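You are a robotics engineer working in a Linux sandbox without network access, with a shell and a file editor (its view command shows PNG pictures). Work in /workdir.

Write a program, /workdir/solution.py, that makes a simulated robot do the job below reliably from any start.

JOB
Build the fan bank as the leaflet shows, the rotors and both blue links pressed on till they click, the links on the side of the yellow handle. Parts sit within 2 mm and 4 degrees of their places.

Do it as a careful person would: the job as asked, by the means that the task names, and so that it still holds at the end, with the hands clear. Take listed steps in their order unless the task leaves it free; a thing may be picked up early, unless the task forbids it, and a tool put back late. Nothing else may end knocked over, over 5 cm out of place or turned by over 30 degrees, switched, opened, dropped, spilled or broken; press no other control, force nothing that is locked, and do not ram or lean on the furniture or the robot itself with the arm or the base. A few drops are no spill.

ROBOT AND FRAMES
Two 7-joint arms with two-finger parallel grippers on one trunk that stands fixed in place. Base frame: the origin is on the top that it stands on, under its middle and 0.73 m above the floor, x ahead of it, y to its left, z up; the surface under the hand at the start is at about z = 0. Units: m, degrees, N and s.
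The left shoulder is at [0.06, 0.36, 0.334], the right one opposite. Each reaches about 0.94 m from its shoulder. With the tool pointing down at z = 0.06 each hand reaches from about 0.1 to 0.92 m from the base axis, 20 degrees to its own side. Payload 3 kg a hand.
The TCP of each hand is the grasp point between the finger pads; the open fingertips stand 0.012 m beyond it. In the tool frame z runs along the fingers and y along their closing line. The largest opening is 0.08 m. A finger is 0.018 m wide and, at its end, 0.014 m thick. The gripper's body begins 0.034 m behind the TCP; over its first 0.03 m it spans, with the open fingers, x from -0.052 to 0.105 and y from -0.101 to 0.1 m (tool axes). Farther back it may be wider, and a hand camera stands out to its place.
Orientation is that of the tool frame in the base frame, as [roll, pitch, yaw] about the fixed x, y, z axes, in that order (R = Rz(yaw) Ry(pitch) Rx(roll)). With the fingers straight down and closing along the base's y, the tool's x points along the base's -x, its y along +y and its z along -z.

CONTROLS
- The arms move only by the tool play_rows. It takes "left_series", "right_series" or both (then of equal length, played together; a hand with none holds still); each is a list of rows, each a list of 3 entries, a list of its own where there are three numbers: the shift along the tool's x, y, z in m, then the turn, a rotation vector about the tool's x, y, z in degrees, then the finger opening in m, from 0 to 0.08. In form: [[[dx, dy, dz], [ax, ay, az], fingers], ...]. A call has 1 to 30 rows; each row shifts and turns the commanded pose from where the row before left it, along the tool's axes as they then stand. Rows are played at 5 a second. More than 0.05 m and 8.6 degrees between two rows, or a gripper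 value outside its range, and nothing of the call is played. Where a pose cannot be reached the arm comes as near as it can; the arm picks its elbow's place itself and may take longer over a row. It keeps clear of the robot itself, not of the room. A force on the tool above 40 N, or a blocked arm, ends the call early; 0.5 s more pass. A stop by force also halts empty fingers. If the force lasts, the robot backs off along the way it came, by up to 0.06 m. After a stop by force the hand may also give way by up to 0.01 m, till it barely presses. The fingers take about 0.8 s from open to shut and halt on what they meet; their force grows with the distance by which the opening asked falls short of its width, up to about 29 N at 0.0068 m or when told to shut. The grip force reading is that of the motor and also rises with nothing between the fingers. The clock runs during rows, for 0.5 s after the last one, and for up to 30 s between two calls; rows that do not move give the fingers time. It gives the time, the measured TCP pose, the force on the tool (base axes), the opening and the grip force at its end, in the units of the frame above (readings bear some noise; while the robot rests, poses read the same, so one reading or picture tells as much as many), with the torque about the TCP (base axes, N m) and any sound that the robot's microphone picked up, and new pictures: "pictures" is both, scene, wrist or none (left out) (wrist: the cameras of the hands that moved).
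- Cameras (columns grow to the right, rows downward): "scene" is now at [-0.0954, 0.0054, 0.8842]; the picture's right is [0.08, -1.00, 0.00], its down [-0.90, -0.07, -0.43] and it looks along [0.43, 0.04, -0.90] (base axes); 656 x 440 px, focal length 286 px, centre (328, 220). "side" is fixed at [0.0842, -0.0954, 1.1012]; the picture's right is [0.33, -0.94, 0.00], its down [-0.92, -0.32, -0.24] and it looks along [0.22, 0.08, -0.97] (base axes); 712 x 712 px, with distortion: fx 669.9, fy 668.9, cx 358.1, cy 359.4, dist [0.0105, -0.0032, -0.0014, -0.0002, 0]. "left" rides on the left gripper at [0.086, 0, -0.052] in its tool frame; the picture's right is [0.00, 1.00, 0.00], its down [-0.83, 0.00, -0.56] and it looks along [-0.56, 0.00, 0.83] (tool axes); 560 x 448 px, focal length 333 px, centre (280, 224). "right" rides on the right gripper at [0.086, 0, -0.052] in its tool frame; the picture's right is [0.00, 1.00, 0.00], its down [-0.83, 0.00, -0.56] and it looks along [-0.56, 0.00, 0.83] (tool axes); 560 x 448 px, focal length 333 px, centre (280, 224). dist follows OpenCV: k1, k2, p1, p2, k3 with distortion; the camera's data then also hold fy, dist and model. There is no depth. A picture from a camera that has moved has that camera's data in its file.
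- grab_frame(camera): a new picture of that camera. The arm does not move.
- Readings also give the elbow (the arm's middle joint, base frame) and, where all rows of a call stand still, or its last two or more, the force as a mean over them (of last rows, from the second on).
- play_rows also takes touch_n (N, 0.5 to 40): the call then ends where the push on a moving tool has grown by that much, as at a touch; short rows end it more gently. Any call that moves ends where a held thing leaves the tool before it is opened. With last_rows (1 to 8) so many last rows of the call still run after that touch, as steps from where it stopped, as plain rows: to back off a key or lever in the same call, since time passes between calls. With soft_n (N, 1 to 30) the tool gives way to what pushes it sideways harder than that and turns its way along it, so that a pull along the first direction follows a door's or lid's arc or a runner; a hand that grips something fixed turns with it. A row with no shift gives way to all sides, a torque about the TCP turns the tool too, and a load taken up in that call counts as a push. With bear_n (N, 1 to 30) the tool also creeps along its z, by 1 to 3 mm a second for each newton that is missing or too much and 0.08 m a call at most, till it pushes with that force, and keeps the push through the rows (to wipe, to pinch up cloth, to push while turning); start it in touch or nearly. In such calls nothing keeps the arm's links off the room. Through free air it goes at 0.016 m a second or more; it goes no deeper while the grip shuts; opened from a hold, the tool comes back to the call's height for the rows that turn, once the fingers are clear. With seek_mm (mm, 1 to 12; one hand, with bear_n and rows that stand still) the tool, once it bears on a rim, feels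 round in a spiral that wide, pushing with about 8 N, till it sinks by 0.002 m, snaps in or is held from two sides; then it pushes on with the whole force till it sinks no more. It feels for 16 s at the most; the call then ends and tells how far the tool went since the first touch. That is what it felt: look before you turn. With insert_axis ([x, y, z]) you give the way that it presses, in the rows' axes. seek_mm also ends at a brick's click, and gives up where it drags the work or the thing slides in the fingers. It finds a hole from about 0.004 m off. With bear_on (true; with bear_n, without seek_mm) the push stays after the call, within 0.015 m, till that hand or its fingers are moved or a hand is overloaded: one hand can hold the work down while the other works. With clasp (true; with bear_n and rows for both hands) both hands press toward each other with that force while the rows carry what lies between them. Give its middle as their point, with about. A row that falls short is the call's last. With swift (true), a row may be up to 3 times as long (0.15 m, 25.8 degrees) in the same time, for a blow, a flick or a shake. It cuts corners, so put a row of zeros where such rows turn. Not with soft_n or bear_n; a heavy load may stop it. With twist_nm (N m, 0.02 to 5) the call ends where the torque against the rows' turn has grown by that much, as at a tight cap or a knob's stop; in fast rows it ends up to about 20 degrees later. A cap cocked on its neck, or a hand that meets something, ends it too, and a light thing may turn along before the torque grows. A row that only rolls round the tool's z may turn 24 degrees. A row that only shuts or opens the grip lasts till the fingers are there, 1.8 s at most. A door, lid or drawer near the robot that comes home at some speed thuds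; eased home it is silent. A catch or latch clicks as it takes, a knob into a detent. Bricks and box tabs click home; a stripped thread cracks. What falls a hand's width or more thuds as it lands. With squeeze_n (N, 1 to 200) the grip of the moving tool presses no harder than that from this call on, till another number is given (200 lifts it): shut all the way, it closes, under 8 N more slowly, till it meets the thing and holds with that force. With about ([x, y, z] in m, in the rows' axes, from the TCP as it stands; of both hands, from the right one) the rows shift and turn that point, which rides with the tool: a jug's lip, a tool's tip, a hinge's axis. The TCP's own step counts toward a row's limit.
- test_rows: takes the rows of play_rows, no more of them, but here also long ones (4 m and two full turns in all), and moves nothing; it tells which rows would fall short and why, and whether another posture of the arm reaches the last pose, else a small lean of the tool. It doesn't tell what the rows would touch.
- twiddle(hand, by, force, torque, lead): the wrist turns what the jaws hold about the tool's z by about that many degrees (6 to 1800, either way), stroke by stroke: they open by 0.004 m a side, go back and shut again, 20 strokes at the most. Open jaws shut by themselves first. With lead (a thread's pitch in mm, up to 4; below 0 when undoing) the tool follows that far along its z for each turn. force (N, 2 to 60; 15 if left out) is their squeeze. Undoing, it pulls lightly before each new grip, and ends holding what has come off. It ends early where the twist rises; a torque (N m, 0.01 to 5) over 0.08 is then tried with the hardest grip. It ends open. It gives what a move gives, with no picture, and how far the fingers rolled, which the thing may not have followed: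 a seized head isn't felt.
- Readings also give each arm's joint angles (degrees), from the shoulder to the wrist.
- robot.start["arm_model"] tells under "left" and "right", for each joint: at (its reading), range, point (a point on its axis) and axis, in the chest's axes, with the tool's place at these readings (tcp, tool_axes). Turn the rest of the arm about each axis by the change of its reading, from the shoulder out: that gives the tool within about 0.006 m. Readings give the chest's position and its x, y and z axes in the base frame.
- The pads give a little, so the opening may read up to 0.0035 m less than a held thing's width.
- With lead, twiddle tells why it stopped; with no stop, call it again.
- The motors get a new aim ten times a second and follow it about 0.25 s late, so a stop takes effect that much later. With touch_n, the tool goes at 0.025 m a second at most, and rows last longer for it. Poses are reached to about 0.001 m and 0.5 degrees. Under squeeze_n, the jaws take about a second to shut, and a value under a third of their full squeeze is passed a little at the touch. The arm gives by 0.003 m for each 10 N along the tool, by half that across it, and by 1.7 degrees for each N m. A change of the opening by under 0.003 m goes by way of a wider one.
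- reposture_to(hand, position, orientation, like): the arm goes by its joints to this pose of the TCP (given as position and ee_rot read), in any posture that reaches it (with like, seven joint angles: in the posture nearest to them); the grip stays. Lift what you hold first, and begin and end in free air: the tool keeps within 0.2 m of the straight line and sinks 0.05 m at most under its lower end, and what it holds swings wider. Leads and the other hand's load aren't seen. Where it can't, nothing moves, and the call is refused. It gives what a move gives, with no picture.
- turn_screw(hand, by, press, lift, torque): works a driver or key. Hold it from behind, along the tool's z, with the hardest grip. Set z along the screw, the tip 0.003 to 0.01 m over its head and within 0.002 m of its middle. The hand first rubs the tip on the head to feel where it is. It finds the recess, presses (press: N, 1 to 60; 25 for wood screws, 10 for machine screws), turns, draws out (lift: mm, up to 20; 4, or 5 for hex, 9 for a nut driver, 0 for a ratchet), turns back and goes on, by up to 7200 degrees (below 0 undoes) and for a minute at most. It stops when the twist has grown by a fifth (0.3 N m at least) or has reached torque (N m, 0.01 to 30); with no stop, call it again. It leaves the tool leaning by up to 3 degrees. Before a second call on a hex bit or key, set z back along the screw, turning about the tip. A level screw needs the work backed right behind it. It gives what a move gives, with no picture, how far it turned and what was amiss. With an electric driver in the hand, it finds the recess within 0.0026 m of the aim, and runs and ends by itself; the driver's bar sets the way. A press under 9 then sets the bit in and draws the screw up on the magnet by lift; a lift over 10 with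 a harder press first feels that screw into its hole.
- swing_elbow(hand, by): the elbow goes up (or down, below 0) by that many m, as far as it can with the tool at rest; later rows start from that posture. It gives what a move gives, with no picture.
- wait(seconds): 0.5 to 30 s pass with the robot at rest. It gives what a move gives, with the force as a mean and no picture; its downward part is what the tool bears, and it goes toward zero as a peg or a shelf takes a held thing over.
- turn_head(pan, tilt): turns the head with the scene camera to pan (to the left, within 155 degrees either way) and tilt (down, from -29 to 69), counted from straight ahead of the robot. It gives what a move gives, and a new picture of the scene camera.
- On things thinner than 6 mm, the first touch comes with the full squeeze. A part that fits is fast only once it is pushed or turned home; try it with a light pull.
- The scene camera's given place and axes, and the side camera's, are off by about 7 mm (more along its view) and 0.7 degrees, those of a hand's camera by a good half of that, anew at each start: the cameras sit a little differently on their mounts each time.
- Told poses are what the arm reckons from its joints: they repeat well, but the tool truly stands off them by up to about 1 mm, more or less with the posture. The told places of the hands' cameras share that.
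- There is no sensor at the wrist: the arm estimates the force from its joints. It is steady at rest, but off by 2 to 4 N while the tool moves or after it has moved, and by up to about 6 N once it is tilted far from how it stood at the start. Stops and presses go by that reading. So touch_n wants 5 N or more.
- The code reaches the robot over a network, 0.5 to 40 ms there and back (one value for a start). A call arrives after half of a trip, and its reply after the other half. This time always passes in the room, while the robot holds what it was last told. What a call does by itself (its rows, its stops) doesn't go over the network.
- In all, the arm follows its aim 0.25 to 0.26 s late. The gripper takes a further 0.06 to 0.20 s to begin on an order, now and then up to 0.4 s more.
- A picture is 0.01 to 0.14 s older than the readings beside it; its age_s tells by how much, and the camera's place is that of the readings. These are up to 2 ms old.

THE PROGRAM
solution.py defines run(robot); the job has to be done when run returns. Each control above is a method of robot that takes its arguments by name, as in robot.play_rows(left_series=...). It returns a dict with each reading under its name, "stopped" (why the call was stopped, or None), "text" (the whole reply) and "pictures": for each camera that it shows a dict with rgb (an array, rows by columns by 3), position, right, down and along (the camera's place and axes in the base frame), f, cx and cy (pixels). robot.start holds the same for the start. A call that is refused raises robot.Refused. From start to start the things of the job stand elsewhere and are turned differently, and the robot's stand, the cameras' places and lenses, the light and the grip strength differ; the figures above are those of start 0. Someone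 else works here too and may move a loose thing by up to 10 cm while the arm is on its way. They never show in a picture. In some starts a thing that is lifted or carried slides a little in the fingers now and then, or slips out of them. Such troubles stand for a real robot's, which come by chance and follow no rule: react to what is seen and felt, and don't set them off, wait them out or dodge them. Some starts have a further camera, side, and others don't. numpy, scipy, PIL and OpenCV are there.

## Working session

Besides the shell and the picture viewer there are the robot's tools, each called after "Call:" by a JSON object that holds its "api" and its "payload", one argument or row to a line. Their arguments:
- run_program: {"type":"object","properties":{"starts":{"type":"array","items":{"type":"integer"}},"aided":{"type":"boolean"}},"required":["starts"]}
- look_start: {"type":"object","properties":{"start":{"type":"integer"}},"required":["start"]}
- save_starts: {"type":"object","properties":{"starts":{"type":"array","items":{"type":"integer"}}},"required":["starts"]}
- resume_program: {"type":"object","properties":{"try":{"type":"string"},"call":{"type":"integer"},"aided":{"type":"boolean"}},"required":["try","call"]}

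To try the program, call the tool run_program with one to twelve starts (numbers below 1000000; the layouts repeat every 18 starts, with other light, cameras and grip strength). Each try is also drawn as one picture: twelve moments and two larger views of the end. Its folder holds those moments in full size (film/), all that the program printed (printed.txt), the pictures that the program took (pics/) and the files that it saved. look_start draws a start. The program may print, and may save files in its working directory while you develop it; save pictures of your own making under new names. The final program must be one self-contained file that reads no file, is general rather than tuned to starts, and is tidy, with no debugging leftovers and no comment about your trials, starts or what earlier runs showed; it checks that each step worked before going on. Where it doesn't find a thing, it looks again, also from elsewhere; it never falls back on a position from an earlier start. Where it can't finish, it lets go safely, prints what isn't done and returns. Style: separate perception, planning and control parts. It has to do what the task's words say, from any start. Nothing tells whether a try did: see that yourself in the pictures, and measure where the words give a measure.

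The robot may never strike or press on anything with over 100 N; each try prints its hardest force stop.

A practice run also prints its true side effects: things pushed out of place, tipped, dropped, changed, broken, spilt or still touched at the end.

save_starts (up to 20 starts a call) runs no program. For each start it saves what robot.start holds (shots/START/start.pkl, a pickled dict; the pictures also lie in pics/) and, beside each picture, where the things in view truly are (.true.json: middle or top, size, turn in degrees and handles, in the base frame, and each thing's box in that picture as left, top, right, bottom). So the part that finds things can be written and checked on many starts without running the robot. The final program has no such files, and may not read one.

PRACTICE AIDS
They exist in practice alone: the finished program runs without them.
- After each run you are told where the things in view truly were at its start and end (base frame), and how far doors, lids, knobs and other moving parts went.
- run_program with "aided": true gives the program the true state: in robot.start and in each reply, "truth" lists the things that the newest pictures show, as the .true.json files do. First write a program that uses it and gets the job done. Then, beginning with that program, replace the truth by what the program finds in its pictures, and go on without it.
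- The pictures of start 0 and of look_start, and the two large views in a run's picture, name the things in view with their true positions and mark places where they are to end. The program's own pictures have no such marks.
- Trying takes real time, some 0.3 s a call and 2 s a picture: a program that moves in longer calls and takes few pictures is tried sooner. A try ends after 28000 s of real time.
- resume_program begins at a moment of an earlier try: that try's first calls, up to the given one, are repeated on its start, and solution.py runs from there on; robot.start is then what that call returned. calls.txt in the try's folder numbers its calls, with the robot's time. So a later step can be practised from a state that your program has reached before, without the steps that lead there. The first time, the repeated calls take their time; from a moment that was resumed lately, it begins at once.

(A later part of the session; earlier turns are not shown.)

```bash
cd /workdir && cat dev/p8_job.py
```

```text
# ======================================================================================
# Control: looking over the bench
# ======================================================================================

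START_HEIGHT = 0.42
UNSEEN = Box((200, 1500), (-1500, 1500), (-500, 320))      # where things may stand before they have been seen
HEAD_TURNS = ((0, 62), (-20, 62), (20, 62), (0, 50))

# The tool's yaws and leans to choose from and the distance, for each look at the pins.
PIN_LOOKS = (((0,), (25,), 0.23), ((-60, -75, -90, -105), (0, 12), 0.2), ((150, 165, 180, 195, 210), (0, 12), 0.2),
             ((60, 75, 90, 105), (0, 12), 0.2), ((0,), (0,), 0.19),
             ((-30, -45), (12, 25), 0.21), ((30, 45), (12, 25), 0.21))

# Points in the board's frame over which the table is searched, in mm.
SEARCH_POINTS = ((80, -300), (-120, -300), (-30, 0), (-120, 300), (80, 300), (0, 480), (-270, 150), (-270, -150),
                 (0, -480), (100, 0), (260, 350), (260, -350), (-280, 450), (-280, -450))


class Unfinished(Exception):
    """The job cannot go on."""


class Station:
    """Both arms at the bench: one works while the other is parked."""

    def __init__(self, robot):
        self.rig = Rig(robot)
        self.arms = left, right = Arm(self.rig, "left"), Arm(self.rig, "right")
        left.planner, right.planner = Planner(left.chain, right.chain), Planner(right.chain, left.chain)
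        self.arm, self.bench = right, None

    def biases(self, change=0.3):
        return {arm: change * (arm is not self.arm) for arm in self.arms}

    def use(self, arm):
        if arm is not self.arm:
            self.arm.travel(PARKED)
            self.arm = arm
        return arm

    def prepare(self):
        """Find the bench, calibrate both hand cameras on the carrier's pins and find the parts."""
        for arm in self.arms:
            arm.glide(arm.pose.raised(START_HEIGHT - arm.height), stride=0.03)
        for arm, other in (self.arms, self.arms[::-1]):
            arm.planner.set_room([UNSEEN], other.joints)
            arm.travel(PARKED)
        self.find_bench()
        for arm, y in zip(self.arms[::-1], (-0.3, 0.3)):
            self.calibrate(self.use(arm))
            self.look_over(self.bench.board((-0.02, y, 0)), 0.42)
        self.look_over(self.bench.board((0.02, 0, 0)), 0.38)

    def find_bench(self):
        for pan, tilt in HEAD_TURNS:
            self.bench = find_bench(View(self.rig.picture("scene")))
            if self.bench:
                return self.note_room()
            self.rig.call("turn_head", pan=pan, tilt=tilt)
        raise Unfinished("the work board and the leaflet are not to be seen")

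    def note_room(self):
        for arm in self.arms:
            arm.planner.set_room(self.bench.large_things())

    def calibrate(self, arm):
        bench, sightings = self.bench, []
        for yaws, leans, distance in PIN_LOOKS:
            options = [(*arm.planner.outlook(bench.carrier((0, y, 0)), distance, arm.hand, arm.joints, yaws, leans), y)
                       for y in (0, -0.05, 0.05)]
            cost, q, _ = min(options, key=lambda option: option[0] + 3 * abs(option[2]))
            if cost < 1.3 and len(sightings) < 5:
                try:
                    arm.travel(q)
                except Trouble as trouble:
                    print(trouble)
                view = arm.look()
                pose = find_pins(view, bench.carrier)
                sightings += [(view, pose)] if pose else []
        if len(sightings) < 2:
            raise Unfinished("the carrier's pins are not to be seen")
        correction, carrier = calibrate(sightings, bench.carrier)
        arm.mount = arm.mount @ correction
        bench.note_carrier(carrier)
        bench.board = bench.carrier @ CARRIER_ON_BOARD.inv()
        self.note_room()

    def view_of(self, point, distance, leans=(17, 34)):
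        """A picture of the point from about that distance, by the arm that gets there best."""
        yaws = np.array(ALL_ROUND) + self.arm.planner.random.uniform(-15, 15)
        options = [(*arm.planner.outlook(point, distance, arm.hand, arm.joints, yaws, leans), arm, bias)
                   for arm, bias in self.biases(0.6).items()]
        _, q, arm, _ = min(options, key=lambda option: option[0] + option[3])
        if q is not None:
            try:
                self.use(arm).travel(q)
            except Trouble as trouble:
                print(trouble)
        return self.arm.look()

    def look_over(self, point, distance, kinds=KINDS, leans=(17, 34)):
        take_stock(self.view_of(point, distance, leans), self.bench, kinds)

    def search(self, kind):
        """Look over the table, stretch by stretch, till a loose part of that kind turns up."""
        for distance, point in itertools.product((0.33, 0.24), SEARCH_POINTS):
            self.look_over(self.bench.board(np.array([*point, 0]) * MM), distance, [kind])
            if self.bench.loose_of(kind):
                return
        raise Unfinished(f"no loose {kind.name} is to be found")


# ======================================================================================
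# Control: the job
# ======================================================================================

MOST_MOVES, MOST_TROUBLES = 50, 20
NEAR = 3.5 * MM                  # how far over first contact the last look is taken
WIDE_DOUBT, NARROW_DOUBT = spread(3, 1, 0.3, 0.7), spread(0.6, 0.4, 0.1, 0.2)

# How far a loaded hand draws back toward its camera's side and rises, in m, for each look for the carrier.
STEPS_BACK = ((0.1, 0.02), (0.0, 0.12), (0.12, 0.12), (-0.08, 0.1))

# The place along the carrier and the distance, in m, for each look at the fitted parts.
CHECK_LOOKS = ((0, 0.22), (-0.06, 0.17), (0.06, 0.17))


class Job(Station):
    """Fits the parts in the leaflet's order, one move at a time."""

    def __init__(self, robot):
        super().__init__(robot)
        self.failed = []             # tool poses at which a grip did not work

    def work(self):
        self.prepare()
        troubles = 0
        for _ in range(MOST_MOVES):
            kind = next((kind for kind in KINDS if self.bench.open_seats(kind)), None)
            if kind is None and self.inspect():
                return
            try:
                if kind:
                    self.move(self.next_part(kind))
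            except Trouble as trouble:
                print(trouble)
                troubles += 1
                if troubles == MOST_TROUBLES:
                    break
                self.recover(trouble.place)
        raise Unfinished("too many moves went wrong")

    def next_part(self, kind):
        """The loose part of that kind to go on with. A link is seen from near first, to tell how it lies."""
        bench = self.bench
        if not bench.loose_of(kind):
            self.search(kind)
        part = min(bench.loose_of(kind), key=lambda part: urgency(bench, part, self.arm.pose, self.failed))
        if kind is LINK:
            self.look_over(part.pose.p, 0.15, [LINK], leans=(34, 25, 17))
            near = [link for link in bench.loose_of(LINK) if link.pose.gap_to(part.pose)[0] < 0.04]
            if not near:
                raise Trouble("the link is not where it was seen", part.pose.p)
            part = min(near, key=lambda link: link.pose.gap_to(part.pose)[0])
        return part

    def move(self, part):
        """Take a part and bring it to its goal or, failing that, back to where it lay."""
        plan = self.approach(part)
        self.take(part, plan.grip)
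        if part.kind.clicks and is_started(self.bench, part):
            goal = min(plan.goals, key=lambda goal: goal.pose.gap_to(part.pose)[1])
            self.press(goal.pose @ plan.grip.tool, part.kind)
            return self.release(goal, plan.grip)
        back = [Goal("spot", part.pose, Pose(), 0.0)]
        for goals in (plan.goals, plan.goals, plan.goals, back, back):
            if goals is back:
                self.failed.append(part.pose @ plan.grip.tool)
            try:
                goal = self.put(goals, plan.grip)
            except Trouble as trouble:
                if self.arm.load is None:
                    raise
                print(trouble)
            else:
                return self.release(goal, plan.grip)
        raise Trouble(f"the {part.kind.name} has nowhere to go")

    def approach(self, part):
        """Hover over a part, planning anew while it is found to lie otherwise than thought."""
        for _ in range(4):
            plan = plan_move(self.biases(), self.bench, part, self.failed)
            if plan.arm is None:
                self.failed.append(part.pose)
                raise Trouble(f"there is no way to take the {part.kind.name}", part.pose.p)
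            arm = self.use(plan.arm)
            arm.set_fingers(plan.grip.opening)
            arm.travel(plan.posture)
            if self.remeasure(part, GOOD_SHARE) < 5 * MM:
                return plan
        raise Trouble(f"the {part.kind.name} does not keep its place")

    def remeasure(self, part, least):
        """Bring a part's pose up to date; tells by how much it has changed."""
        pose = measure(self.arm.look(), part, self.bench, least)
        if pose is None:
            self.bench.loose.remove(part)
            self.failed.append(self.arm.pose)
            raise Trouble(f"the {part.kind.name} is not where it was seen", part.pose.p)
        change, part.pose = part.shift_to(pose), pose
        return change

    def take(self, part, grip):
        arm = self.arm
        low = part.pose @ grip.tool
        over = part.pose(part.kind.points())[:, 2].max() - low(finger_points(grip.opening))[:, 2].min() + NEAR
        arm.settle(arm.hand.hover(low))
        blocked = arm.sink(low.p[2] + over, stride=5 * MM) > 2 * MM
        if not blocked:
            if self.remeasure(part, WEAK_SHARE) > 5 * MM:
                raise Trouble(f"the {part.kind.name} has moved")
            low = part.pose @ grip.tool
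            arm.settle(low.raised(over))
            blocked = arm.sink(low.p[2]) > 2 * MM
        if blocked or not arm.grasp(part, grip):
            self.failed.append(low)
            arm.set_fingers(grip.opening)
            raise Trouble(f"the fingers did not get hold of the {part.kind.name}")
        self.bench.loose.remove(part)

    def put(self, goals, grip):
        """Bring the load to the best of the goals and set it down there; gives that goal."""
        arm, load = self.arm, self.arm.load
        goal = self.carry(goals, grip)
        low = goal.pose @ load.pose.inv()
        arm.settle(arm.hand.hover(low))
        if goal.place != "spot":
            over = goal.entry + NEAR
            if arm.sink(low.p[2] + over, stride=5 * MM) > 2 * MM:
                raise Trouble(f"something is in the way of the {load.kind.name}")
            self.sight(goal, NARROW_DOUBT)
            low = goal.pose @ load.pose.inv()
            arm.settle(low.raised(over))
        if goal.place == "seat":
            self.press(low, load.kind)
        elif arm.sink(low.p[2] - 5 * MM) > 8 * MM and goal.place == "stand":
            raise Trouble("the link did not go into the stand")
        return goal

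    def carry(self, goals, grip):
        """Lift the load, choose a goal for it as it is held, hover over that goal and measure it."""
        arm, bench = self.arm, self.bench
        arm.rise()
        self.look_past_load()
        for goal in goals:
            if goal.place == "seat":
                goal.frame = bench.carrier
        held = Grip(arm.load.pose.inv(), grip.width, grip.opening, 0.0)
        _, goal, q = choose_goal(arm.planner, bench, arm.load, held, goals, arm.joints)
        if goal is None:
            raise Trouble(f"there is no way to set the {arm.load.kind.name} down")
        arm.travel(q)
        if not self.sight(goal, WIDE_DOUBT) and goal.place == "seat":
            planned, goal.frame = goal.frame, self.seek_carrier()
            if planned.gap_to(goal.frame)[0] > 8 * MM:
                raise Trouble("the carrier has moved")
            arm.travel(q)
        return goal

    def look_past_load(self):
        """Measure how the load is held; gives the same picture, with the load as a thing in the way."""
        arm, load = self.arm, self.arm.load
        view = arm.look()
        hold = measure_hold(view.blocked_by(blockers_of(*self.bench.fitted_parts())), arm.pose, load)
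        load.pose = hold or load.pose
        return view.blocked_by(blockers_of(Part(load.kind, arm.pose @ load.pose)))

    def sight(self, goal, doubt):
        """Measure the load and its goal in one picture; tells whether the goal was seen."""
        view, frame = self.look_past_load(), None
        if goal.place == "seat":
            frame = measure_carrier(view, self.bench.fitted, goal.frame, doubt)
            self.bench.note_carrier(frame or goal.frame)
        elif goal.place == "stand":
            frame = measure_stand(view, goal.frame, doubt)
        goal.frame = frame or goal.frame
        return frame is not None

    def seek_carrier(self):
        """Draw the hand back till the carrier shows beside its load; gives the carrier's pose."""
        arm, bench, hover = self.arm, self.bench, self.arm.pose
        for back, up in STEPS_BACK:
            tool = hover.shifted(back * unit(hover.R[:, 0] * [1, 1, 0]) + up * Z)
            _, q = arm.planner.perch(tool, arm.hand, arm.joints)
            if q is not None:
                arm.travel(q)
                carrier = find_carrier(self.look_past_load(), bench.fitted, bench.carrier)
                if carrier:
                    bench.note_carrier(carrier)
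                    return carrier
        raise Trouble("the carrier is not to be seen")

    def press(self, low, kind):
        """Push the load down to the tool pose low, harder each time, till it is home."""
        arm, clicks = self.arm, self.rig.clicks
        for force in (TOUCH, 14.0, 22.0):
            arm.sink(low.p[2] - 3 * MM - GIVE * force, force)
            left = arm.height - low.p[2]
            if self.rig.clicks > clicks if kind.clicks else left < 1.5 * MM:
                return
            if left > 0.6 * kind.entry:
                break
        if left > 1.0 * MM:
            raise Trouble(f"the {kind.name} stopped {left / MM:.0f} mm over its seat")

    def release(self, goal, grip):
        """Let the load go, rise and see whether it stays at its goal."""
        arm, bench = self.arm, self.bench
        part = Part(arm.load.kind, arm.pose @ arm.load.pose)
        key = part.kind, goal.index
        arm.let_go(grip.opening)
        arm.rise()
        if goal.place != "seat":
            bench.loose.append(part)
        elif is_seated(arm.look(), bench, *key, goal.frame) or not self.unconfirmed([key]):
            bench.fitted.append(key)
            bench.loose = [other for other in bench.loose if bench.open_seats(other.kind)]
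        else:
            bench.loose.append(part)
            raise Trouble(f"the {part.kind.name} does not sit right", part.pose.p)

    def unconfirmed(self, keys):
        """Those of the seats in which no part is seen to sit, after looks from up to three places."""
        bench = self.bench
        for y, distance in CHECK_LOOKS:
            if keys:
                view = self.view_of(bench.carrier((0, y, 0.028)), distance, leans=(34, 17))
                carrier = find_carrier(view, bench.fitted, bench.carrier) or bench.carrier
                bench.note_carrier(carrier)
                keys = [key for key in keys if not is_seated(view, bench, *key, carrier)]
        return keys

    def inspect(self):
        """See from above whether all is still in its seat; what is not counts as loose again."""
        bench = self.bench
        doubtful = self.unconfirmed([key for key in bench.fitted if key[0] is not FILTER])
        if doubtful:
            bench.fitted = [key for key in bench.fitted if key not in doubtful]
            self.look_over(bench.carrier.p, 0.3)
        return not doubtful

    def recover(self, place):
        """Empty the hand gently, lift it and look at the stretch of table where the trouble was."""
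        place = self.arm.pose.p if place is None else place
        self.empty_hand()
        self.look_over(place * [1, 1, 0], 0.3)

    def empty_hand(self):
        arm = self.arm
        with contextlib.suppress(Trouble):
            if arm.load:
                arm.sink(0.0, stride=5 * MM)
        arm.let_go(min(arm.opening or arm.width + 0.01, 0.08))
        arm.rise()

    def finish(self):
        """Leave both hands empty and parked, and tell what is not done."""
        if self.bench:
            self.empty_hand()
            with contextlib.suppress(Trouble):
                self.arm.travel(PARKED)
        for kind in KINDS:
            missing = len(self.bench.open_seats(kind) if self.bench else kind.seats)
            if missing:
                print(f"Not done: {missing} of {len(kind.seats)} {kind.name} not fitted.")


def run(robot):
    job = Job(robot)
    try:
        job.work()
        print("The fan bank is built.")
    except (Unfinished, Trouble) as reason:
        print(f"Stopping: {reason}.")
    job.finish()
```

Call:
{"api": "run_program", "payload": {
  "starts": [3,8,7,9],
  "aided": true
}}

```text
start 3: the program ran to its end; ended at 661 s after 627 calls; force stops 0; side effects: none; picture: runs/012_start3/film.png
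truly, at the start (base frame, m): dust filter middle [0.449, -0.039, 0.032], turned 88.0 degrees; fan housing middle [0.285, 0.213, 0.027], turned -90.0 degrees; fan housing middle [0.314, 0.43, 0.02], turned -90.0 degrees; fan housing middle [0.476, 0.279, 0.027], turned -164.0 degrees; pink rotor middle [0.28, -0.24, 0.024], turned -90.0 degrees; pink rotor middle [0.28, -0.36, 0.024], turned -90.0 degrees; pink rotor middle [0.405, -0.35, 0.024], turned -90.0 degrees; blue link middle [0.504, -0.264, 0.019], turned -65.0 degrees; blue link middle [0.492, -0.307, 0.019], turned 94.0 degrees; fan leaflet middle [0.63, -0.015, 0.133], turned -90.0 degrees; teal work board middle [0.36, -0.015, 0.012], turned -90.0 degrees; fan carrier middle [0.296, -0.015, 0.024], turned -90.0 degrees
truly, at the end (base frame, m): dust filter middle [0.294, -0.016, 0.028], turned -90.0 degrees; fan housing middle [0.301, -0.109, 0.035], turned -90.0 degrees; fan housing middle [0.3, 0.079, 0.035], turned -180.0 degrees; fan housing middle [0.301, -0.015, 0.035], turned -180.0 degrees; pink rotor middle [0.301, -0.109, 0.036], turned -60.0 degrees; pink rotor middle [0.301, -0.015, 0.036], turned -30.0 degrees; pink rotor middle [0.301, 0.078, 0.036], turned -90.0 degrees; blue link middle [0.259, -0.062, 0.05], turned 90.0 degrees; blue link middle [0.259, 0.032, 0.05], turned 91.0 degrees
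[108] the housing is not where it was seen
[420] the link stopped 11 mm over its seat
[437] the link stopped 6 mm over its seat
[452] the link stopped 6 mm over its seat
[624] The fan bank is built.

start 8: the program ran to its end; ended at 721 s after 647 calls; force stops 0; side effects: none; picture: runs/012_start8/film.png
truly, at the start (base frame, m): dust filter middle [0.451, 0.073, 0.032], turned 84.0 degrees; fan housing middle [0.285, 0.263, 0.027], turned -90.0 degrees; fan housing middle [0.308, 0.388, 0.027], turned -176.0 degrees; fan housing middle [0.501, 0.331, 0.027], turned -10.0 degrees; pink rotor middle [0.28, -0.19, 0.024], turned -90.0 degrees; pink rotor middle [0.28, -0.31, 0.024], turned -90.0 degrees; pink rotor middle [0.405, -0.3, 0.024], turned -90.0 degrees; blue link middle [0.184, -0.163, 0.005], turned 54.0 degrees; blue link middle [0.512, -0.316, 0.019], turned -115.0 degrees; fan leaflet middle [0.631, 0.026, 0.133], turned -90.0 degrees; teal work board middle [0.36, 0.035, 0.012], turned -90.0 degrees
truly, at the end (base frame, m): dust filter middle [0.295, 0.036, 0.028], turned -90.0 degrees; fan housing middle [0.3, -0.059, 0.035], turned -90.0 degrees; fan housing middle [0.3, 0.13, 0.035], turned -180.0 degrees; fan housing middle [0.301, 0.035, 0.035], turned -90.0 degrees; pink rotor middle [0.3, -0.059, 0.036], turned -60.0 degrees; pink rotor middle [0.301, 0.035, 0.036], turned -30.0 degrees; pink rotor middle [0.3, 0.13, 0.036], turned -30.0 degrees; blue link middle [0.259, -0.012, 0.05], turned -91.0 degrees; blue link middle [0.259, 0.082, 0.05], turned 90.0 degrees
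[103] the carrier is not to be seen
[119] the carrier is not to be seen
[156] the housing slipped out of the fingers
[177] the housing slipped out of the fingers
[411] the rotor slipped out of the fingers
[644] The fan bank is built.

start 7: the program ran to its end; ended at 656 s after 590 calls; force stops 0; side effects: none; picture: runs/012_start7/film.png
truly, at the start (base frame, m): dust filter middle [0.446, 0.035, 0.032], turned -90.0 degrees; fan housing middle [0.285, 0.263, 0.027], turned -90.0 degrees; fan housing middle [0.306, 0.469, 0.022], turned 85.0 degrees; fan housing middle [0.471, 0.334, 0.027], turned -167.0 degrees; pink rotor middle [0.28, -0.19, 0.024], turned -90.0 degrees; pink rotor middle [0.28, -0.31, 0.024], turned -90.0 degrees; pink rotor middle [0.405, -0.3, 0.024], turned -90.0 degrees; blue link middle [0.411, -0.155, 0.019], turned -117.0 degrees; blue link middle [0.477, -0.278, 0.019], turned 150.0 degrees; fan leaflet middle [0.63, 0.035, 0.133], turned -90.0 degrees; teal work board middle [0.36, 0.035, 0.012], turned -90.0 degrees; fan carrier middle [0.296, 0.035, 0.024], turned -90.0 degrees
truly, at the end (base frame, m): dust filter middle [0.294, 0.035, 0.028], turned -90.0 degrees; fan housing middle [0.299, -0.058, 0.035], turned -90.0 degrees; fan housing middle [0.3, 0.129, 0.035], turned 0.0 degrees; fan housing middle [0.299, 0.036, 0.035], turned 180.0 degrees; pink rotor middle [0.299, -0.058, 0.036], turned -61.0 degrees; pink rotor middle [0.3, 0.036, 0.036], turned -30.0 degrees; pink rotor middle [0.301, 0.13, 0.036], turned -31.0 degrees; blue link middle [0.258, -0.011, 0.05], turned 89.0 degrees; blue link middle [0.259, 0.083, 0.05], turned 89.0 degrees
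[587] The fan bank is built.

start 9: the program ran to its end; ended at 556 s after 518 calls; force stops 0; side effects: none; picture: runs/012_start9/film.png
truly, at the start (base frame, m): dust filter middle [0.446, -0.015, 0.032], turned -90.0 degrees; fan housing middle [0.218, 0.211, 0.027], turned -108.0 degrees; fan housing middle [0.265, 0.352, 0.027], turned 77.0 degrees; fan housing middle [0.425, 0.296, 0.027], turned -117.0 degrees; pink rotor middle [0.28, -0.24, 0.024], turned -90.0 degrees; pink rotor middle [0.28, -0.36, 0.024], turned -90.0 degrees; pink rotor middle [0.405, -0.35, 0.024], turned -90.0 degrees; blue link middle [0.475, -0.305, 0.019], turned -2.0 degrees; blue link middle [0.495, -0.386, 0.019], turned 159.0 degrees; fan leaflet middle [0.63, -0.015, 0.133], turned -90.0 degrees; teal work board middle [0.36, -0.015, 0.012], turned -90.0 degrees; fan carrier middle [0.296, -0.015, 0.024], turned -90.0 degrees
truly, at the end (base frame, m): dust filter middle [0.295, -0.015, 0.028], turned -90.0 degrees; fan housing middle [0.3, -0.109, 0.035], turned -90.0 degrees; fan housing middle [0.299, 0.078, 0.035], turned 0.0 degrees; fan housing middle [0.3, -0.015, 0.035], turned -90.0 degrees; pink rotor middle [0.3, -0.109, 0.036], turned -60.0 degrees; pink rotor middle [0.301, -0.015, 0.036], turned -30.0 degrees; pink rotor middle [0.3, 0.078, 0.036], turned -89.0 degrees; blue link middle [0.259, -0.062, 0.05], turned 90.0 degrees; blue link middle [0.259, 0.032, 0.05], turned 91.0 degrees
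[515] The fan bank is built.
```

View /workdir/runs/012_start3/film.png

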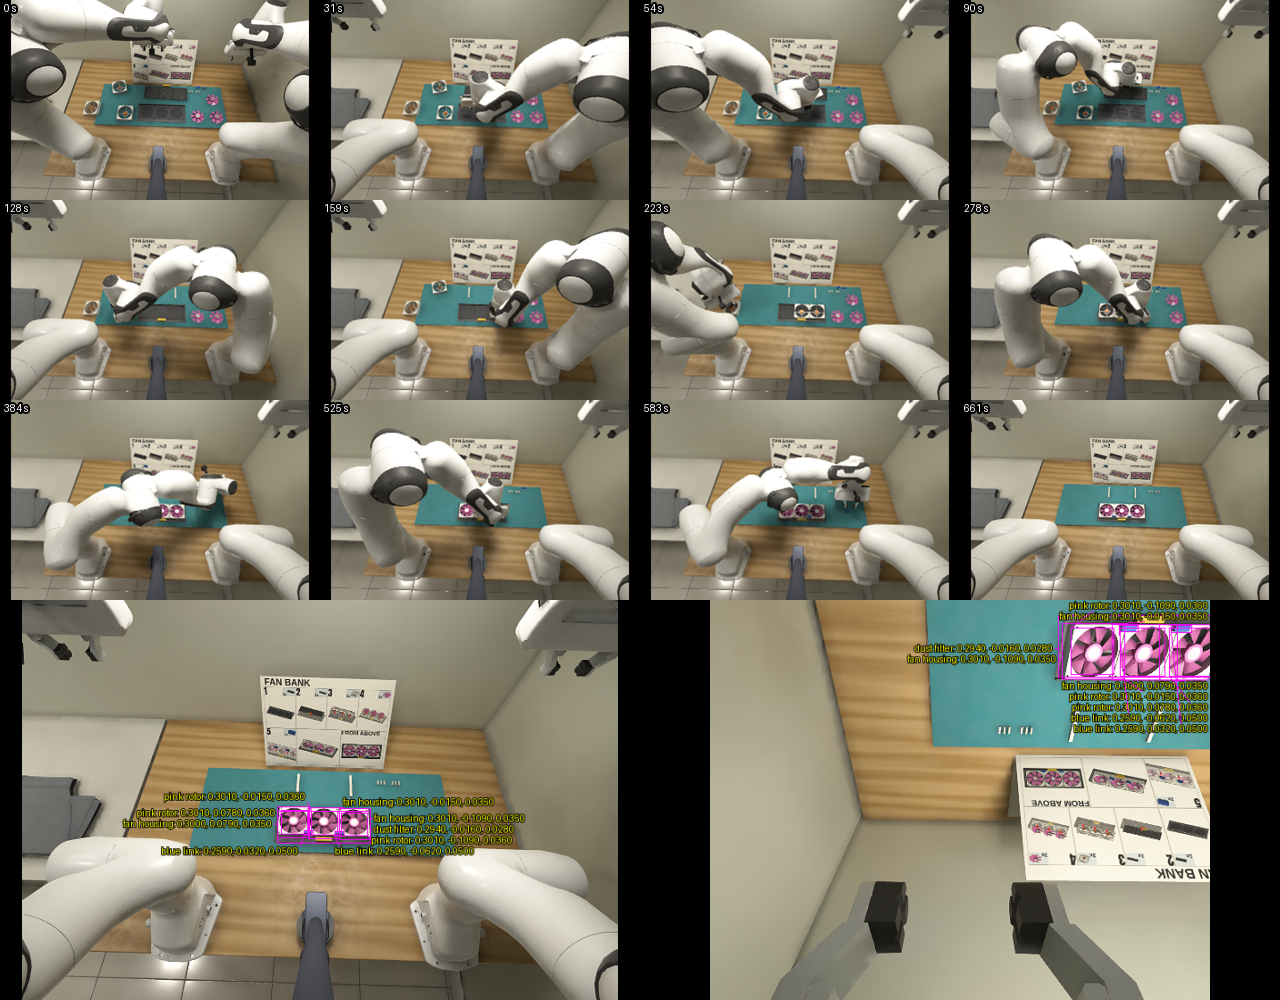

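```bash
cd /workdir && cat dev/dbg.py && wc -l runs/012_start3/log.txt && cat runs/012_start3/log.txt | cut -c1-220 | head -150
```

```text
import pickle,time
np.set_printoptions(precision=2,suppress=True,linewidth=200)
def ps(p): return 'None' if p is None else '%s %s'%((p.p*1000).round(1),Rotation.from_matrix(p.R).as_euler('xyz',degrees=True).round(1))
class D: n=0; job=None; share=0; calls=0
LOG=open('log.txt','w'); _print=print
def log(*a): _print('[%d %.0fs]'%(D.calls,D.job.rig.readings['clock'] if D.job else 0),*a,file=LOG,flush=True)
def print(*a): _print('[%d]'%D.calls,*a); _print(*a,file=LOG,flush=True)
def hook(owner,name,after=None,before=None):
    g=globals(); f=g[name] if owner is None else getattr(owner,name)
    def w(*a,**k):
        if before: before(*a,**k)
        r=f(*a,**k)
        if after: after(r,*a,**k)
        return r
    if owner is None: g[name]=w
    else: setattr(owner,name,w)
def _call(r,rig,control,**k):
    D.calls+=1
    t=[l for l in r['text'].splitlines() if l.startswith(('heard','stopped','refused')) or 'out of reach' in l]
    if r.get('stopped') and not t: t=[r['stopped']]
    t=[l for l in t if 'as much as was asked' not in l]
    if t: log('   !',control,' | '.join(t)[:230])
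    if 'truth' in r and r['truth']: D.truth=r['truth']
hook(Rig,'call',_call)
def pp(p): return None if p is None else (p.p,p.R)
def _look(v,arm):
    D.n+=1; b=D.job.bench
    pickle.dump(dict(rgb=v.rgb,position=v.camera.p,right=v.camera.R[:,0],down=v.camera.R[:,1],along=v.camera.R[:,2],f=v.focal[0],cx=v.centre[0]+.5,cy=v.centre[1]+.5,
        tool=pp(arm.pose),w=arm.width,mount=pp(arm.mount),side=arm.side,load=arm.load and (KINDS.index(arm.load.kind),pp(arm.load.pose)),q=arm.joints,
        board=pp(b.board),carrier=pp(b.carrier),leaf=pp(b.leaflet_on_board),loose=[(KINDS.index(p.kind),pp(p.pose)) for p in b.loose],fitted=[(KINDS.index(k),i) for k,i in b.fitted],
        truth=arm.rig.readings.get('truth')),open('v%03d.pkl'%D.n,'wb'))
hook(Arm,'look',_look)
hook(Job,'__init__',lambda r,j,robot: setattr(D,'job',j))
def _fit(r,*a,**k): D.share=r.share
hook(None,'fit_model',_fit); hook(None,'best_fit',_fit); hook(None,'refine',_fit)
def near_truth(kind,pose):
    T=[t for t in D.job.rig.readings.get('truth') or [] if kind.name.split()[-1] in t['name']]
    if not T or pose is None: return ''
    t=min(T,key=lambda t:np.linalg.norm(pose.p-t['centre'])); return '  TRUE %s y%s t%s'%(np.array(t['centre'])*1000,t.get('yaw'),t.get('tilt'))
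def dp(a,b): return 'None' if b is None else 'd%s %s'%((a.step_to(b)[:3]*1000).round(1),np.degrees(a.step_to(b)[3:]).round(1))
hook(None,'measure',lambda r,v,p,b,*a: log('  v%d measure'%D.n,p.kind.name,ps(r),dp(p.pose,r),'%.2f'%D.share,near_truth(p.kind,r)))
hook(None,'measure_hold',lambda r,v,t,l: log('  v%d hold'%D.n,dp(l.pose,r),'%.2f'%Fit(v,LOOKS[l.kind].held,t@(r or l.pose)@LOOKS[l.kind].pivot,NEAR_SLACK).share))
hook(None,'measure_carrier',lambda r,v,b,g,d: log('  v%d carrier'%D.n,dp(g,r),'%.2f'%D.share))
hook(None,'find_carrier',lambda r,v,b,g: log('  v%d FIND carrier'%D.n,dp(g,r),'%.2f'%D.share))
hook(None,'measure_stand',lambda r,v,g,d: log('  v%d stand'%D.n,dp(g,r),'%.2f'%D.share))
hook(None,'calibrate',lambda r,s,c: log('calib',len(s),'mount',ps(r[0]),'carrier',ps(r[1])))
hook(None,'take_stock',lambda r,v,b,k: log('v%d stock'%D.n,' '.join('%s(%d,%d,%d/t%d)'%(p.kind.name.split()[-1][0].upper(),*(p.pose.p*1000),p.pose.tilt) for p in b.loose)))
def _plan(m,arms,b,part,failed=()):
    if m.arm: t=part.pose@m.grip.tool; log('PLAN',part.kind.name,ps(part.pose),m.arm.side,'cost %.1f lean %d open %d'%(m.cost,np.degrees(np.arcsin(t.R[2,0])),m.grip.opening*1000),m.goals[0].place,np.degrees(m.posture).round().astype(int))
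hook(None,'plan_move',_plan)
hook(Arm,'sink',lambda r,a,h,force=7,stride=0: log('    sink to %.1f F%d left %.1f'%(h*1000,force,r*1000),'F',np.array(a.reading('wrist_force'))))
hook(Arm,'grasp',lambda r,a,p,w: log('    grasp',r,'%.1f'%(a.width*1000),a.reading('grip_force')))
hook(Job,'press',lambda r,j,low,k: log('    pressed',k.name,'left %.1f'%((j.arm.height-low.p[2])*1000),dp(low,j.arm.pose)))
hook(None,'is_seated',lambda r,v,b,k,i,c: log('  SEATED' if r else '  NOT SEATED',k.name,i))

T0=time.time()
hook(Job,'finish',lambda r,j: log('REAL %.0fs cpu %.0fs'%(time.time()-T0,time.process_time())))
270 runs/012_start3/log.txt
[29 31s] calib 5 mount [ 0.6  1.4 -6.3] [-0.3 -0.1  0.1] carrier [299.6 -15.2  19. ] [-0.  -0.  -0.3]
[33 36s] v6 stock F(445,-38,22/t0) R(403,-349,33/t0) R(279,-359,33/t0) R(279,-239,33/t0) L(496,-266,20/t0) L(490,-306,20/t0)
[55 65s] calib 5 mount [ 5.5  2.2 -6.6] [ 0.1 -0.2  0.4] carrier [299.6 -14.1  19. ] [ 0.  -0.  -0.1]
[59 69s] v12 stock F(445,-38,22/t0) R(403,-349,33/t0) R(279,-359,33/t0) R(279,-239,33/t0) L(496,-266,20/t0) L(490,-306,20/t0) F(557,-48,16/t0) H(475,279,38/t0) H(284,213,38/t0) H(313,433,32/t10)
[62 75s] v13 stock R(403,-349,33/t0) R(279,-359,33/t0) F(557,-48,16/t0) H(475,279,38/t0) H(284,213,38/t0) H(313,433,32/t10) F(442,-37,25/t0) R(279,-238,33/t0) L(506,-261,18/t90) L(490,-307,18/t90)
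[62 75s] PLAN dust filter [442.5 -38.   25.9] [ -0.1   0.  177.8] left cost 2.2 lean 20 open 64 seat [ 26  28  16 123 -57  23 -92]
[68 85s]   v14 measure dust filter [442.8 -38.   25.7] [ -0.2   0.1 177.8] d[ 0.3 -0.  -0.3] [ 0.1 -0.1  0. ] 0.69   TRUE [449. -39.  32.] y88.0 t0
[73 90s]     sink to 58.8 F7 left -0.4 F [-0.6  1.7  1.8]
[74 90s]   v15 measure dust filter [443.3 -38.3  26. ] [  0.    0.  177.9] d[ 0.5 -0.3  0.3] [-0.2  0.1  0.1] 0.64   TRUE [449. -39.  32.] y88.0 t0
[77 93s]     sink to 42.9 F7 left -0.2 F [-0.9  0.8  0.2]
[78 95s]     grasp True 49.1 38.8
[80 97s]   v16 hold d[-0.1  0.  -0.1] [ 0. -0. -0.] 0.95
[85 103s]   v17 hold d[-0.   0.  -0.1] [ 0.  0. -0.] 0.87
[85 103s]   v17 carrier d[-0.1 -0.1  0.2] [-0.1  0.   0. ] 0.86
[90 108s]     sink to 56.7 F7 left 0.4 F [0.  3.  0.6]
[91 108s]   v18 hold d[ 0. -0.  0.] [-0.  0.  0.] 0.95
[91 108s]   v18 carrier d[-0.1  0.  -0. ] [ 0.  -0.  -0.1] 0.72
[97 114s]     sink to 33.6 F7 left 5.7 F [0.  1.4 0.7]
[97 114s]     pressed dust filter left 0.6 d[-0.5 -0.   0.6] [0.2 0.3 0. ]
[100 117s]   v19 carrier d[-0.1 -0.1 -0.4] [-0. -0. -0.] 0.87
[100 117s]   v19 measure dust filter [299.  -15.3  21.8] [-0.1  0.1 -0.1] d[-0.4 -1.  -0. ] [-0.   0.2  0. ] 0.66   TRUE [294. -16.  28.] y-90.0 t0
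[100 117s]   SEATED dust filter 0
[100 117s] PLAN housing [284.6 213.7  39. ] [ 0. -0. 90.] right cost 0.9 lean 0 open 37 seat [ 57  33  12 112 -11  36 -14]
[108 129s]   v20 measure housing None None 0.09 
the housing is not where it was seen
[111 132s] v21 stock R(403,-349,33/t0) R(279,-359,33/t0) R(279,-238,33/t0) L(506,-261,18/t90) L(490,-307,18/t90) H(341,194,35/t0) H(474,277,38/t0) H(314,432,30/t10)
[111 132s] PLAN housing [341.5 194.6  35.3] [ 0.1 -0.1  1.2] right cost 0.4 lean 0 open 37 seat [ 53  33  10 111  -9  36 -22]
[114 136s]   v22 measure housing [340.4 193.9  38.5] [-0.3  0.   1.3] d[-1.2 -0.7  3.2] [-0.4  0.1  0.1] 0.79   TRUE [341. 194.  27.] y-88.0 t0
[119 141s]     sink to 54.3 F7 left -0.9 F [-0.1  0.5  0. ]
[120 141s]   v23 measure housing [340.6 194.2  38.7] [-0.2  0.1  1.3] d[0.3 0.3 0.1] [ 0.  0. -0.] 0.81   TRUE [341. 194.  27.] y-88.0 t0
[125 146s]     sink to 31.2 F7 left 0.3 F [-0.3  1.   0.6]
[126 147s]     grasp True 22.9 38.7
[128 149s]   v24 hold d[ 0.1 -0.   0.5] [-0.   0.1  0. ] 0.96
[132 153s]   v25 hold d[-0.  -0.   0.1] [-0.1  0.  -0. ] 0.96
[132 153s]   v25 carrier d[ 0.4 -1.4 -0.3] [-0.1  0.  -0. ] 0.66
[134 156s]     sink to 54.8 F7 left -0.5 F [-0.8 -0.1 -1.8]
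[135 156s]   v26 hold d[ 0.  0. -0.] [0.  0.1 0. ] 0.97
[135 156s]   v26 carrier d[-0.2  0.1 -0.5] [ 0.1 -0.   0. ] 0.58
[141 162s]     sink to 34.1 F7 left 5.4 F [ 0.3  1.6 -0.9]
[141 162s]     pressed housing left 0.3 d[-0.1  0.6  0.3] [0.1 0.  0.2]
[144 165s]   v27 carrier d[-0.3  0.1 -0.3] [-0.4 -0.1  0. ] 0.82
[144 165s]   v27 measure housing [ 299.2 -109.2   46.6] [-0.3  0.  -0. ] d[-0.  -0.   0.1] [0.1 0.1 0.1] 0.86   TRUE [ 300. -109.   35.] y-90.0 t0
[144 165s]   SEATED housing 0
[144 165s] PLAN housing [475.  277.3  38.9] [-0.1  0.2 15.9] right cost 0.6 lean 0 open 37 seat [ 54  56   5  68  -4  56 -17]
[148 171s]   v28 measure housing [475.6 279.1  38.5] [-0.2  0.3 16.1] d[ 0.6  1.8 -0.4] [-0.2  0.1  0.1] 0.83   TRUE [476. 279.  27.] y-164.0 t0
[153 176s]     sink to 54.6 F7 left 1.8 F [-0.3  1.   0. ]
[154 176s]   v29 measure housing [475.6 279.   38.7] [-0.2  0.3 16.1] d[ 0.  -0.   0.2] [0.1 0.  0. ] 0.85   TRUE [476. 279.  27.] y-164.0 t0
[159 182s]     sink to 31.2 F7 left -0.0 F [-0.8  0.7 -0.3]
[160 183s]     grasp True 22.9 39.3
[162 185s]   v30 hold d[0.  0.  0.7] [0.  0.1 0.1] 0.96
[166 190s]   v31 hold d[-0.  -0.   0.3] [-0.1  0.   0.1] 0.93
[166 190s]   v31 carrier d[-0.3  0.3 -0.4] [-0.  -0.1 -0.2] 0.75
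[171 195s]     sink to 55.1 F7 left 1.0 F [ 0.2  0.6 -1.1]
[172 195s]   v32 hold d[-0.1  0.   0. ] [ 0.1 -0.   0.1] 0.94
[172 195s]   v32 carrier d[-0.5 -0.1 -0.1] [-0.  0. -0.] 0.73
[178 201s]     sink to 35.0 F7 left 5.0 F [0.8 1.4 0.6]
[178 201s]     pressed housing left -0.1 d[ 0.1  0.  -0.1] [0.3 0.2 0.4]
[181 204s]   v33 carrier d[ 0.4 -0.1  0. ] [-0.1 -0.   0. ] 0.72
[181 204s]   v33 measure housing [299.  -15.2  46.7] [-0.2  0.1 -0.3] d[-0.2  0.   0.1] [-0.1  0.2  0.1] 0.82   TRUE [299. -15.  35.] y-180.0 t0
[181 204s]   SEATED housing 1
[181 204s] PLAN housing [314.8 432.6  30.3] [-10.6   0.3   0.3] left cost 1.5 lean 25 open 37 seat [-24  -3   3 164  18  45  -8]
[189 215s]   v34 measure housing [313.2 431.8  32.4] [-9.8  0.4  0.3] d[-1.6 -0.8  2.1] [ 0.8  0.1 -0. ] 0.76   TRUE [314. 430.  20.] y-90.0 t10
[194 220s]     sink to 63.3 F7 left 0.4 F [-0.9  2.2 -0.4]
[195 220s]   v35 measure housing [314.3 432.1  32.8] [-10.3   0.4   0.3] d[1.  0.3 0.4] [-0.5 -0.   0. ] 0.84   TRUE [314. 430.  20.] y-90.0 t10
[200 227s]     sink to 27.8 F7 left -1.0 F [-1.4  2.7  0. ]
[201 228s]     grasp True 22.7 39.2
[203 230s]   v36 hold d[ 0.6 -0.1  0.5] [ 0.  -0.1  0.1] 0.93
[207 235s]   v37 hold d[-0. -0.  0.] [0.  0.2 0. ] 0.97
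[207 235s]   v37 carrier d[-0.1  1.5 -0.1] [ 0. -0.  0.] 0.84
[212 240s]     sink to 56.2 F7 left -0.1 F [0.2 1.5 1. ]
[213 240s]   v38 hold d[ 0.  0. -0.] [0.  0.1 0. ] 0.97
[213 240s]   v38 carrier d[ 0.6 -0.  -0.1] [ 0.  -0.   0.3] 0.90
[219 246s]     sink to 36.0 F7 left 4.8 F [-1.1  1.9  2.8]
[219 246s]     pressed housing left -0.3 d[ 0.5 -0.8 -0.3] [0.3 0.3 0. ]
[222 249s]   v39 carrier d[-0.2 -0.5 -1.3] [ 0.6  0.5 -0.1] 0.72
[222 249s]   v39 measure housing [299.7  79.6  46.6] [0.5 0.1 0. ] d[0.  0.1 0. ] [-0.2 -0.3  0.2] 0.80   TRUE [300.  79.  35.] y-180.0 t0
[222 249s]   SEATED housing 2
[222 249s] PLAN rotor [ 279.8 -238.    34. ] [ 0. -0.  0.] left cost 0.5 lean 0 open 45 seat [ 48  38  23 106 -22  40  -6]
[226 253s]   v40 measure rotor [ 279.8 -239.1   34. ] [ 0. -0.  0.] d[ 0.  -1.1 -0. ] [ 0. -0.  0.] 0.91   TRUE [ 280. -240.   24.] y-90.0 t0
[230 258s]     sink to 49.5 F7 left 0.9 F [-0.5  1.3  0.7]
[231 258s]   v41 measure rotor [ 279.6 -239.2   34.1] [-0.1  0.   0. ] d[-0.2 -0.1  0.1] [-0.1  0.   0. ] 0.84   TRUE [ 280. -240.   24.] y-90.0 t0
[236 262s]     sink to 39.3 F7 left 0.3 F [-1.2  2.   0.7]
[237 263s]     grasp True 30.0 39.1
[239 265s]   v42 hold d[ 0.1 -0.1  0.1] [ 0.  -0.1  0. ] 0.86
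[242 267s]   v43 hold d[-0.  -0.   0.1] [-0.1  0.2  0. ] 0.94
[242 267s]   v43 carrier d[ 0.1 -0.8 -1. ] [-0.4 -0.3  0.2] 0.75
[247 272s]     sink to 76.0 F7 left 0.7 F [-1.8  1.4  0.4]
[248 272s]   v44 hold d[-0. -0.  0.] [-0.   0.1  0. ] 0.94
[248 272s]   v44 carrier d[-0.4  0.1  0.3] [ 0.1 -0.  -0. ] 0.70
[253 278s]    ! play_rows heard: snap
[254 279s]     sink to 46.6 F7 left 5.1 F [0.8 2.  1. ]
[254 279s]     pressed rotor left 0.0 d[ 0.2 -0.2  0. ] [0.1 0.1 0.1]
[257 282s]   v45 carrier d[-0.1  0.2  0.1] [ 0.3 -0.1  0.1] 0.74
[257 282s]   v45 measure rotor [ 299.6 -108.7   45.1] [-0.  -0.   0.2] d[ 0.4 -0.5 -0.2] [-0.   0.3  0. ] 0.89   TRUE [ 300. -109.   36.] y-60.0 t0
[257 282s]   SEATED rotor 0
[257 282s] PLAN rotor [ 279.  -359.2   34. ] [0. 0. 0.] left cost 1.2 lean -9 open 45 seat [ 34  69  57  77 -55  56 -25]
[261 288s]   v46 measure rotor [ 280.1 -359.4   34. ] [ 0. -0.  0.] d[ 1.1 -0.2 -0. ] [ 0. -0. -0.] 0.88   TRUE [ 280. -360.   24.] y-90.0 t0
[266 293s]     sink to 50.9 F7 left 0.3 F [-1.7  1.5  1.6]
[267 293s]   v47 measure rotor [ 280.2 -359.1   33.9] [0. 0. 0.] d[ 0.1  0.3 -0. ] [-0.  0.  0.] 0.84   TRUE [ 280. -360.   24.] y-90.0 t0
[272 297s]     sink to 40.5 F7 left 0.3 F [-2.1  1.6  1.2]
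[273 299s]     grasp True 30.0 38.3
[275 300s]   v48 hold d[-0.1 -0.2 -0.2] [-0.  0.  0.] 0.85
[280 306s]   v49 hold d[-0. -0.  0.] [ 0.   0.2 -0. ] 0.89
[280 306s]   v49 carrier d[0.  0.3 0.2] [ 0.3 -0.5 -0.1] 0.71
[285 311s]     sink to 77.4 F7 left -0.3 F [0.  2.8 1.5]
[286 311s]   v50 hold d[-0. -0. -0.] [ 0.  -0.1 -0. ] 0.92
[286 311s]   v50 carrier d[-0.   0.2 -0.4] [-0.   0.1 -0. ] 0.68
[291 317s]    ! play_rows heard: snap
[292 318s]     sink to 47.4 F7 left 5.1 F [-0.5  3.6  2. ]
[292 318s]     pressed rotor left 0.0 d[ 0.6 -0.7  0. ] [-0.3  0.3  0.1]
[295 320s]   v51 carrier d[ 0.5 -0.4 -0.1] [0.  0.5 0. ] 0.69
[295 320s]   v51 measure rotor [299.9 -15.4  45.4] [-0. -0.  0.] d[ 0.2 -1.  -0.3] [-0.3 -0.1  0. ] 0.83   TRUE [300. -15.  36.] y-30.0 t0
[295 320s]   SEATED rotor 1
[295 320s] PLAN rotor [ 403.7 -349.9   34. ] [0. 0. 0.] left cost 0.6 lean 0 open 45 seat [60 65  8 52 -8 64  7]
[300 327s]   v52 measure rotor [ 404.9 -348.7   33.9] [0. 0. 0.] d[ 1.2  1.2 -0.1] [ 0. -0.  0.] 0.88   TRUE [ 405. -350.   24.] y-90.0 t0
[305 332s]     sink to 49.5 F7 left 0.0 F [-1.2  2.7  2.5]
[306 332s]   v53 measure rotor [ 404.8 -348.7   33.9] [0. 0. 0.] d[-0.1 -0.  -0. ] [-0.  0.  0.] 0.83   TRUE [ 405. -350.   24.] y-90.0 t0
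[311 337s]     sink to 39.1 F7 left -0.4 F [-2.1  2.9  2.6]
[312 338s]     grasp True 30.2 39.2
[314 340s]   v54 hold d[ 0.  -0.1  0.1] [-0.   0.1 -0. ] 0.91
[319 347s]   v55 hold d[-0.1 -0.   0.1] [-0.   0.2 -0. ] 0.90
[319 347s]   v55 carrier d[ 0.1 -0.1 -0.2] [ 0.4  0.3 -0.2] 0.81
[324 351s]     sink to 76.0 F7 left -0.3 F [0.5 1.7 0.8]
[325 351s]   v56 hold d[-0. -0.  0.] [ 0.1  0.  -0. ] 0.92
[325 351s]   v56 carrier d[ 0.2  0.  -0.2] [0.  0.1 0.1] 0.79
[330 357s]    ! play_rows heard: snap
[331 358s]     sink to 46.2 F7 left 5.5 F [-0.6  0.4  1.7]
[331 358s]     pressed rotor left 0.4 d[-0.2 -0.2  0.4] [ 0.1 -0.  -0. ]
[334 361s]   v57 carrier d[-0.1 -0.9 -0.5] [-0.1 -0.3  0. ] 0.79
[334 361s]   v57 measure rotor [299.9  78.6  45.2] [ 0.   0.  -0.1] d[ 0.3 -0.5 -0.4] [-0.2 -0.2  0. ] 0.87   TRUE [300.  79.  36.] y-90.0 t0
[334 361s]   SEATED rotor 2
[338 366s] v58 stock L(506,-261,18/t89) L(489,-305,18/t90)
[338 366s] PLAN link [ 506.9 -261.5   18.5] [ 90.   0. -65.] left cost 1.0 lean 44 open 37 stand [ 72  60 -13  67 -40  61 -67]
[342 371s]   v59 measure link [ 506.8 -261.7   18.5] [ 90.  -0. -65.] d[-0.1 -0.2 -0.1] [-0.  0. -0.] 0.86   TRUE [ 504. -264.   19.] y-65.0 t90
[347 377s]     sink to 41.3 F7 left 0.5 F [0.  1.8 2.2]
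[348 377s]   v60 measure link [ 506.8 -261.7   18.5] [ 90.    0.  -64.9] d[ 0.  0. -0.] [-0.   0.   0.1] 0.83   TRUE [ 504. -264.   19.] y-65.0 t90
[353 381s]     sink to 30.0 F7 left -0.1 F [ 0.4 -0.2  2.1]
[354 382s]     grasp True 25.0 38.5
[356 384s]   v61 hold d[ 0.3 -0.1  0.7] [-0.4 -1.6  0.4] 0.72
[362 391s]   v62 hold d[-0.2  0.  -0.2] [ 1.2 -0.7 -0.9] 0.88
[362 391s]   v62 stand d[ 0.3  0.2 -0.5] [0.1 0.1 0.3] 0.85
[367 397s]     sink to 47.3 F7 left -0.1 F [-0.1  0.9  1. ]
[368 397s]   v63 hold d[-0.1 -0.   0. ] [ 0.1 -1.2 -0. ] 0.96
[368 397s]   v63 stand d[-0.1  0.6 -0.8] [0. 0. 0.] 0.80
[374 403s]     sink to 31.1 F7 left 5.7 F [-1.3  1.   2.4]
[382 414s] v64 stock L(464,-261,28/t0) L(488,-305,18/t90)
[382 414s] PLAN link [ 464.9 -261.5   29. ] [-0. -0. 90.] left cost 0.7 lean 9 open 37 seat [54 56  2 67  7 63 51]
[387 421s]   v65 measure link [ 460.6 -258.2   28.5] [-3.2 -0.4 90.3] d[-4.3  3.3 -0.5] [ 0.5 -3.2  0.4] 0.73   TRUE [ 465. -260.   25.] y90.0 t0
[387 421s] PLAN link [ 460.6 -258.2   28.5] [-3.2 -0.4 90.3] left cost 0.5 lean 6 open 37 seat [52 54  5 72  1 59 55]
[390 423s]   v66 measure link [ 460.4 -258.2   28.1] [-4.8 -0.4 89.8] d[-0.2  0.  -0.4] [-0.1 -1.6 -0.5] 0.77   TRUE [ 465. -260.   25.] y90.0 t0
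```

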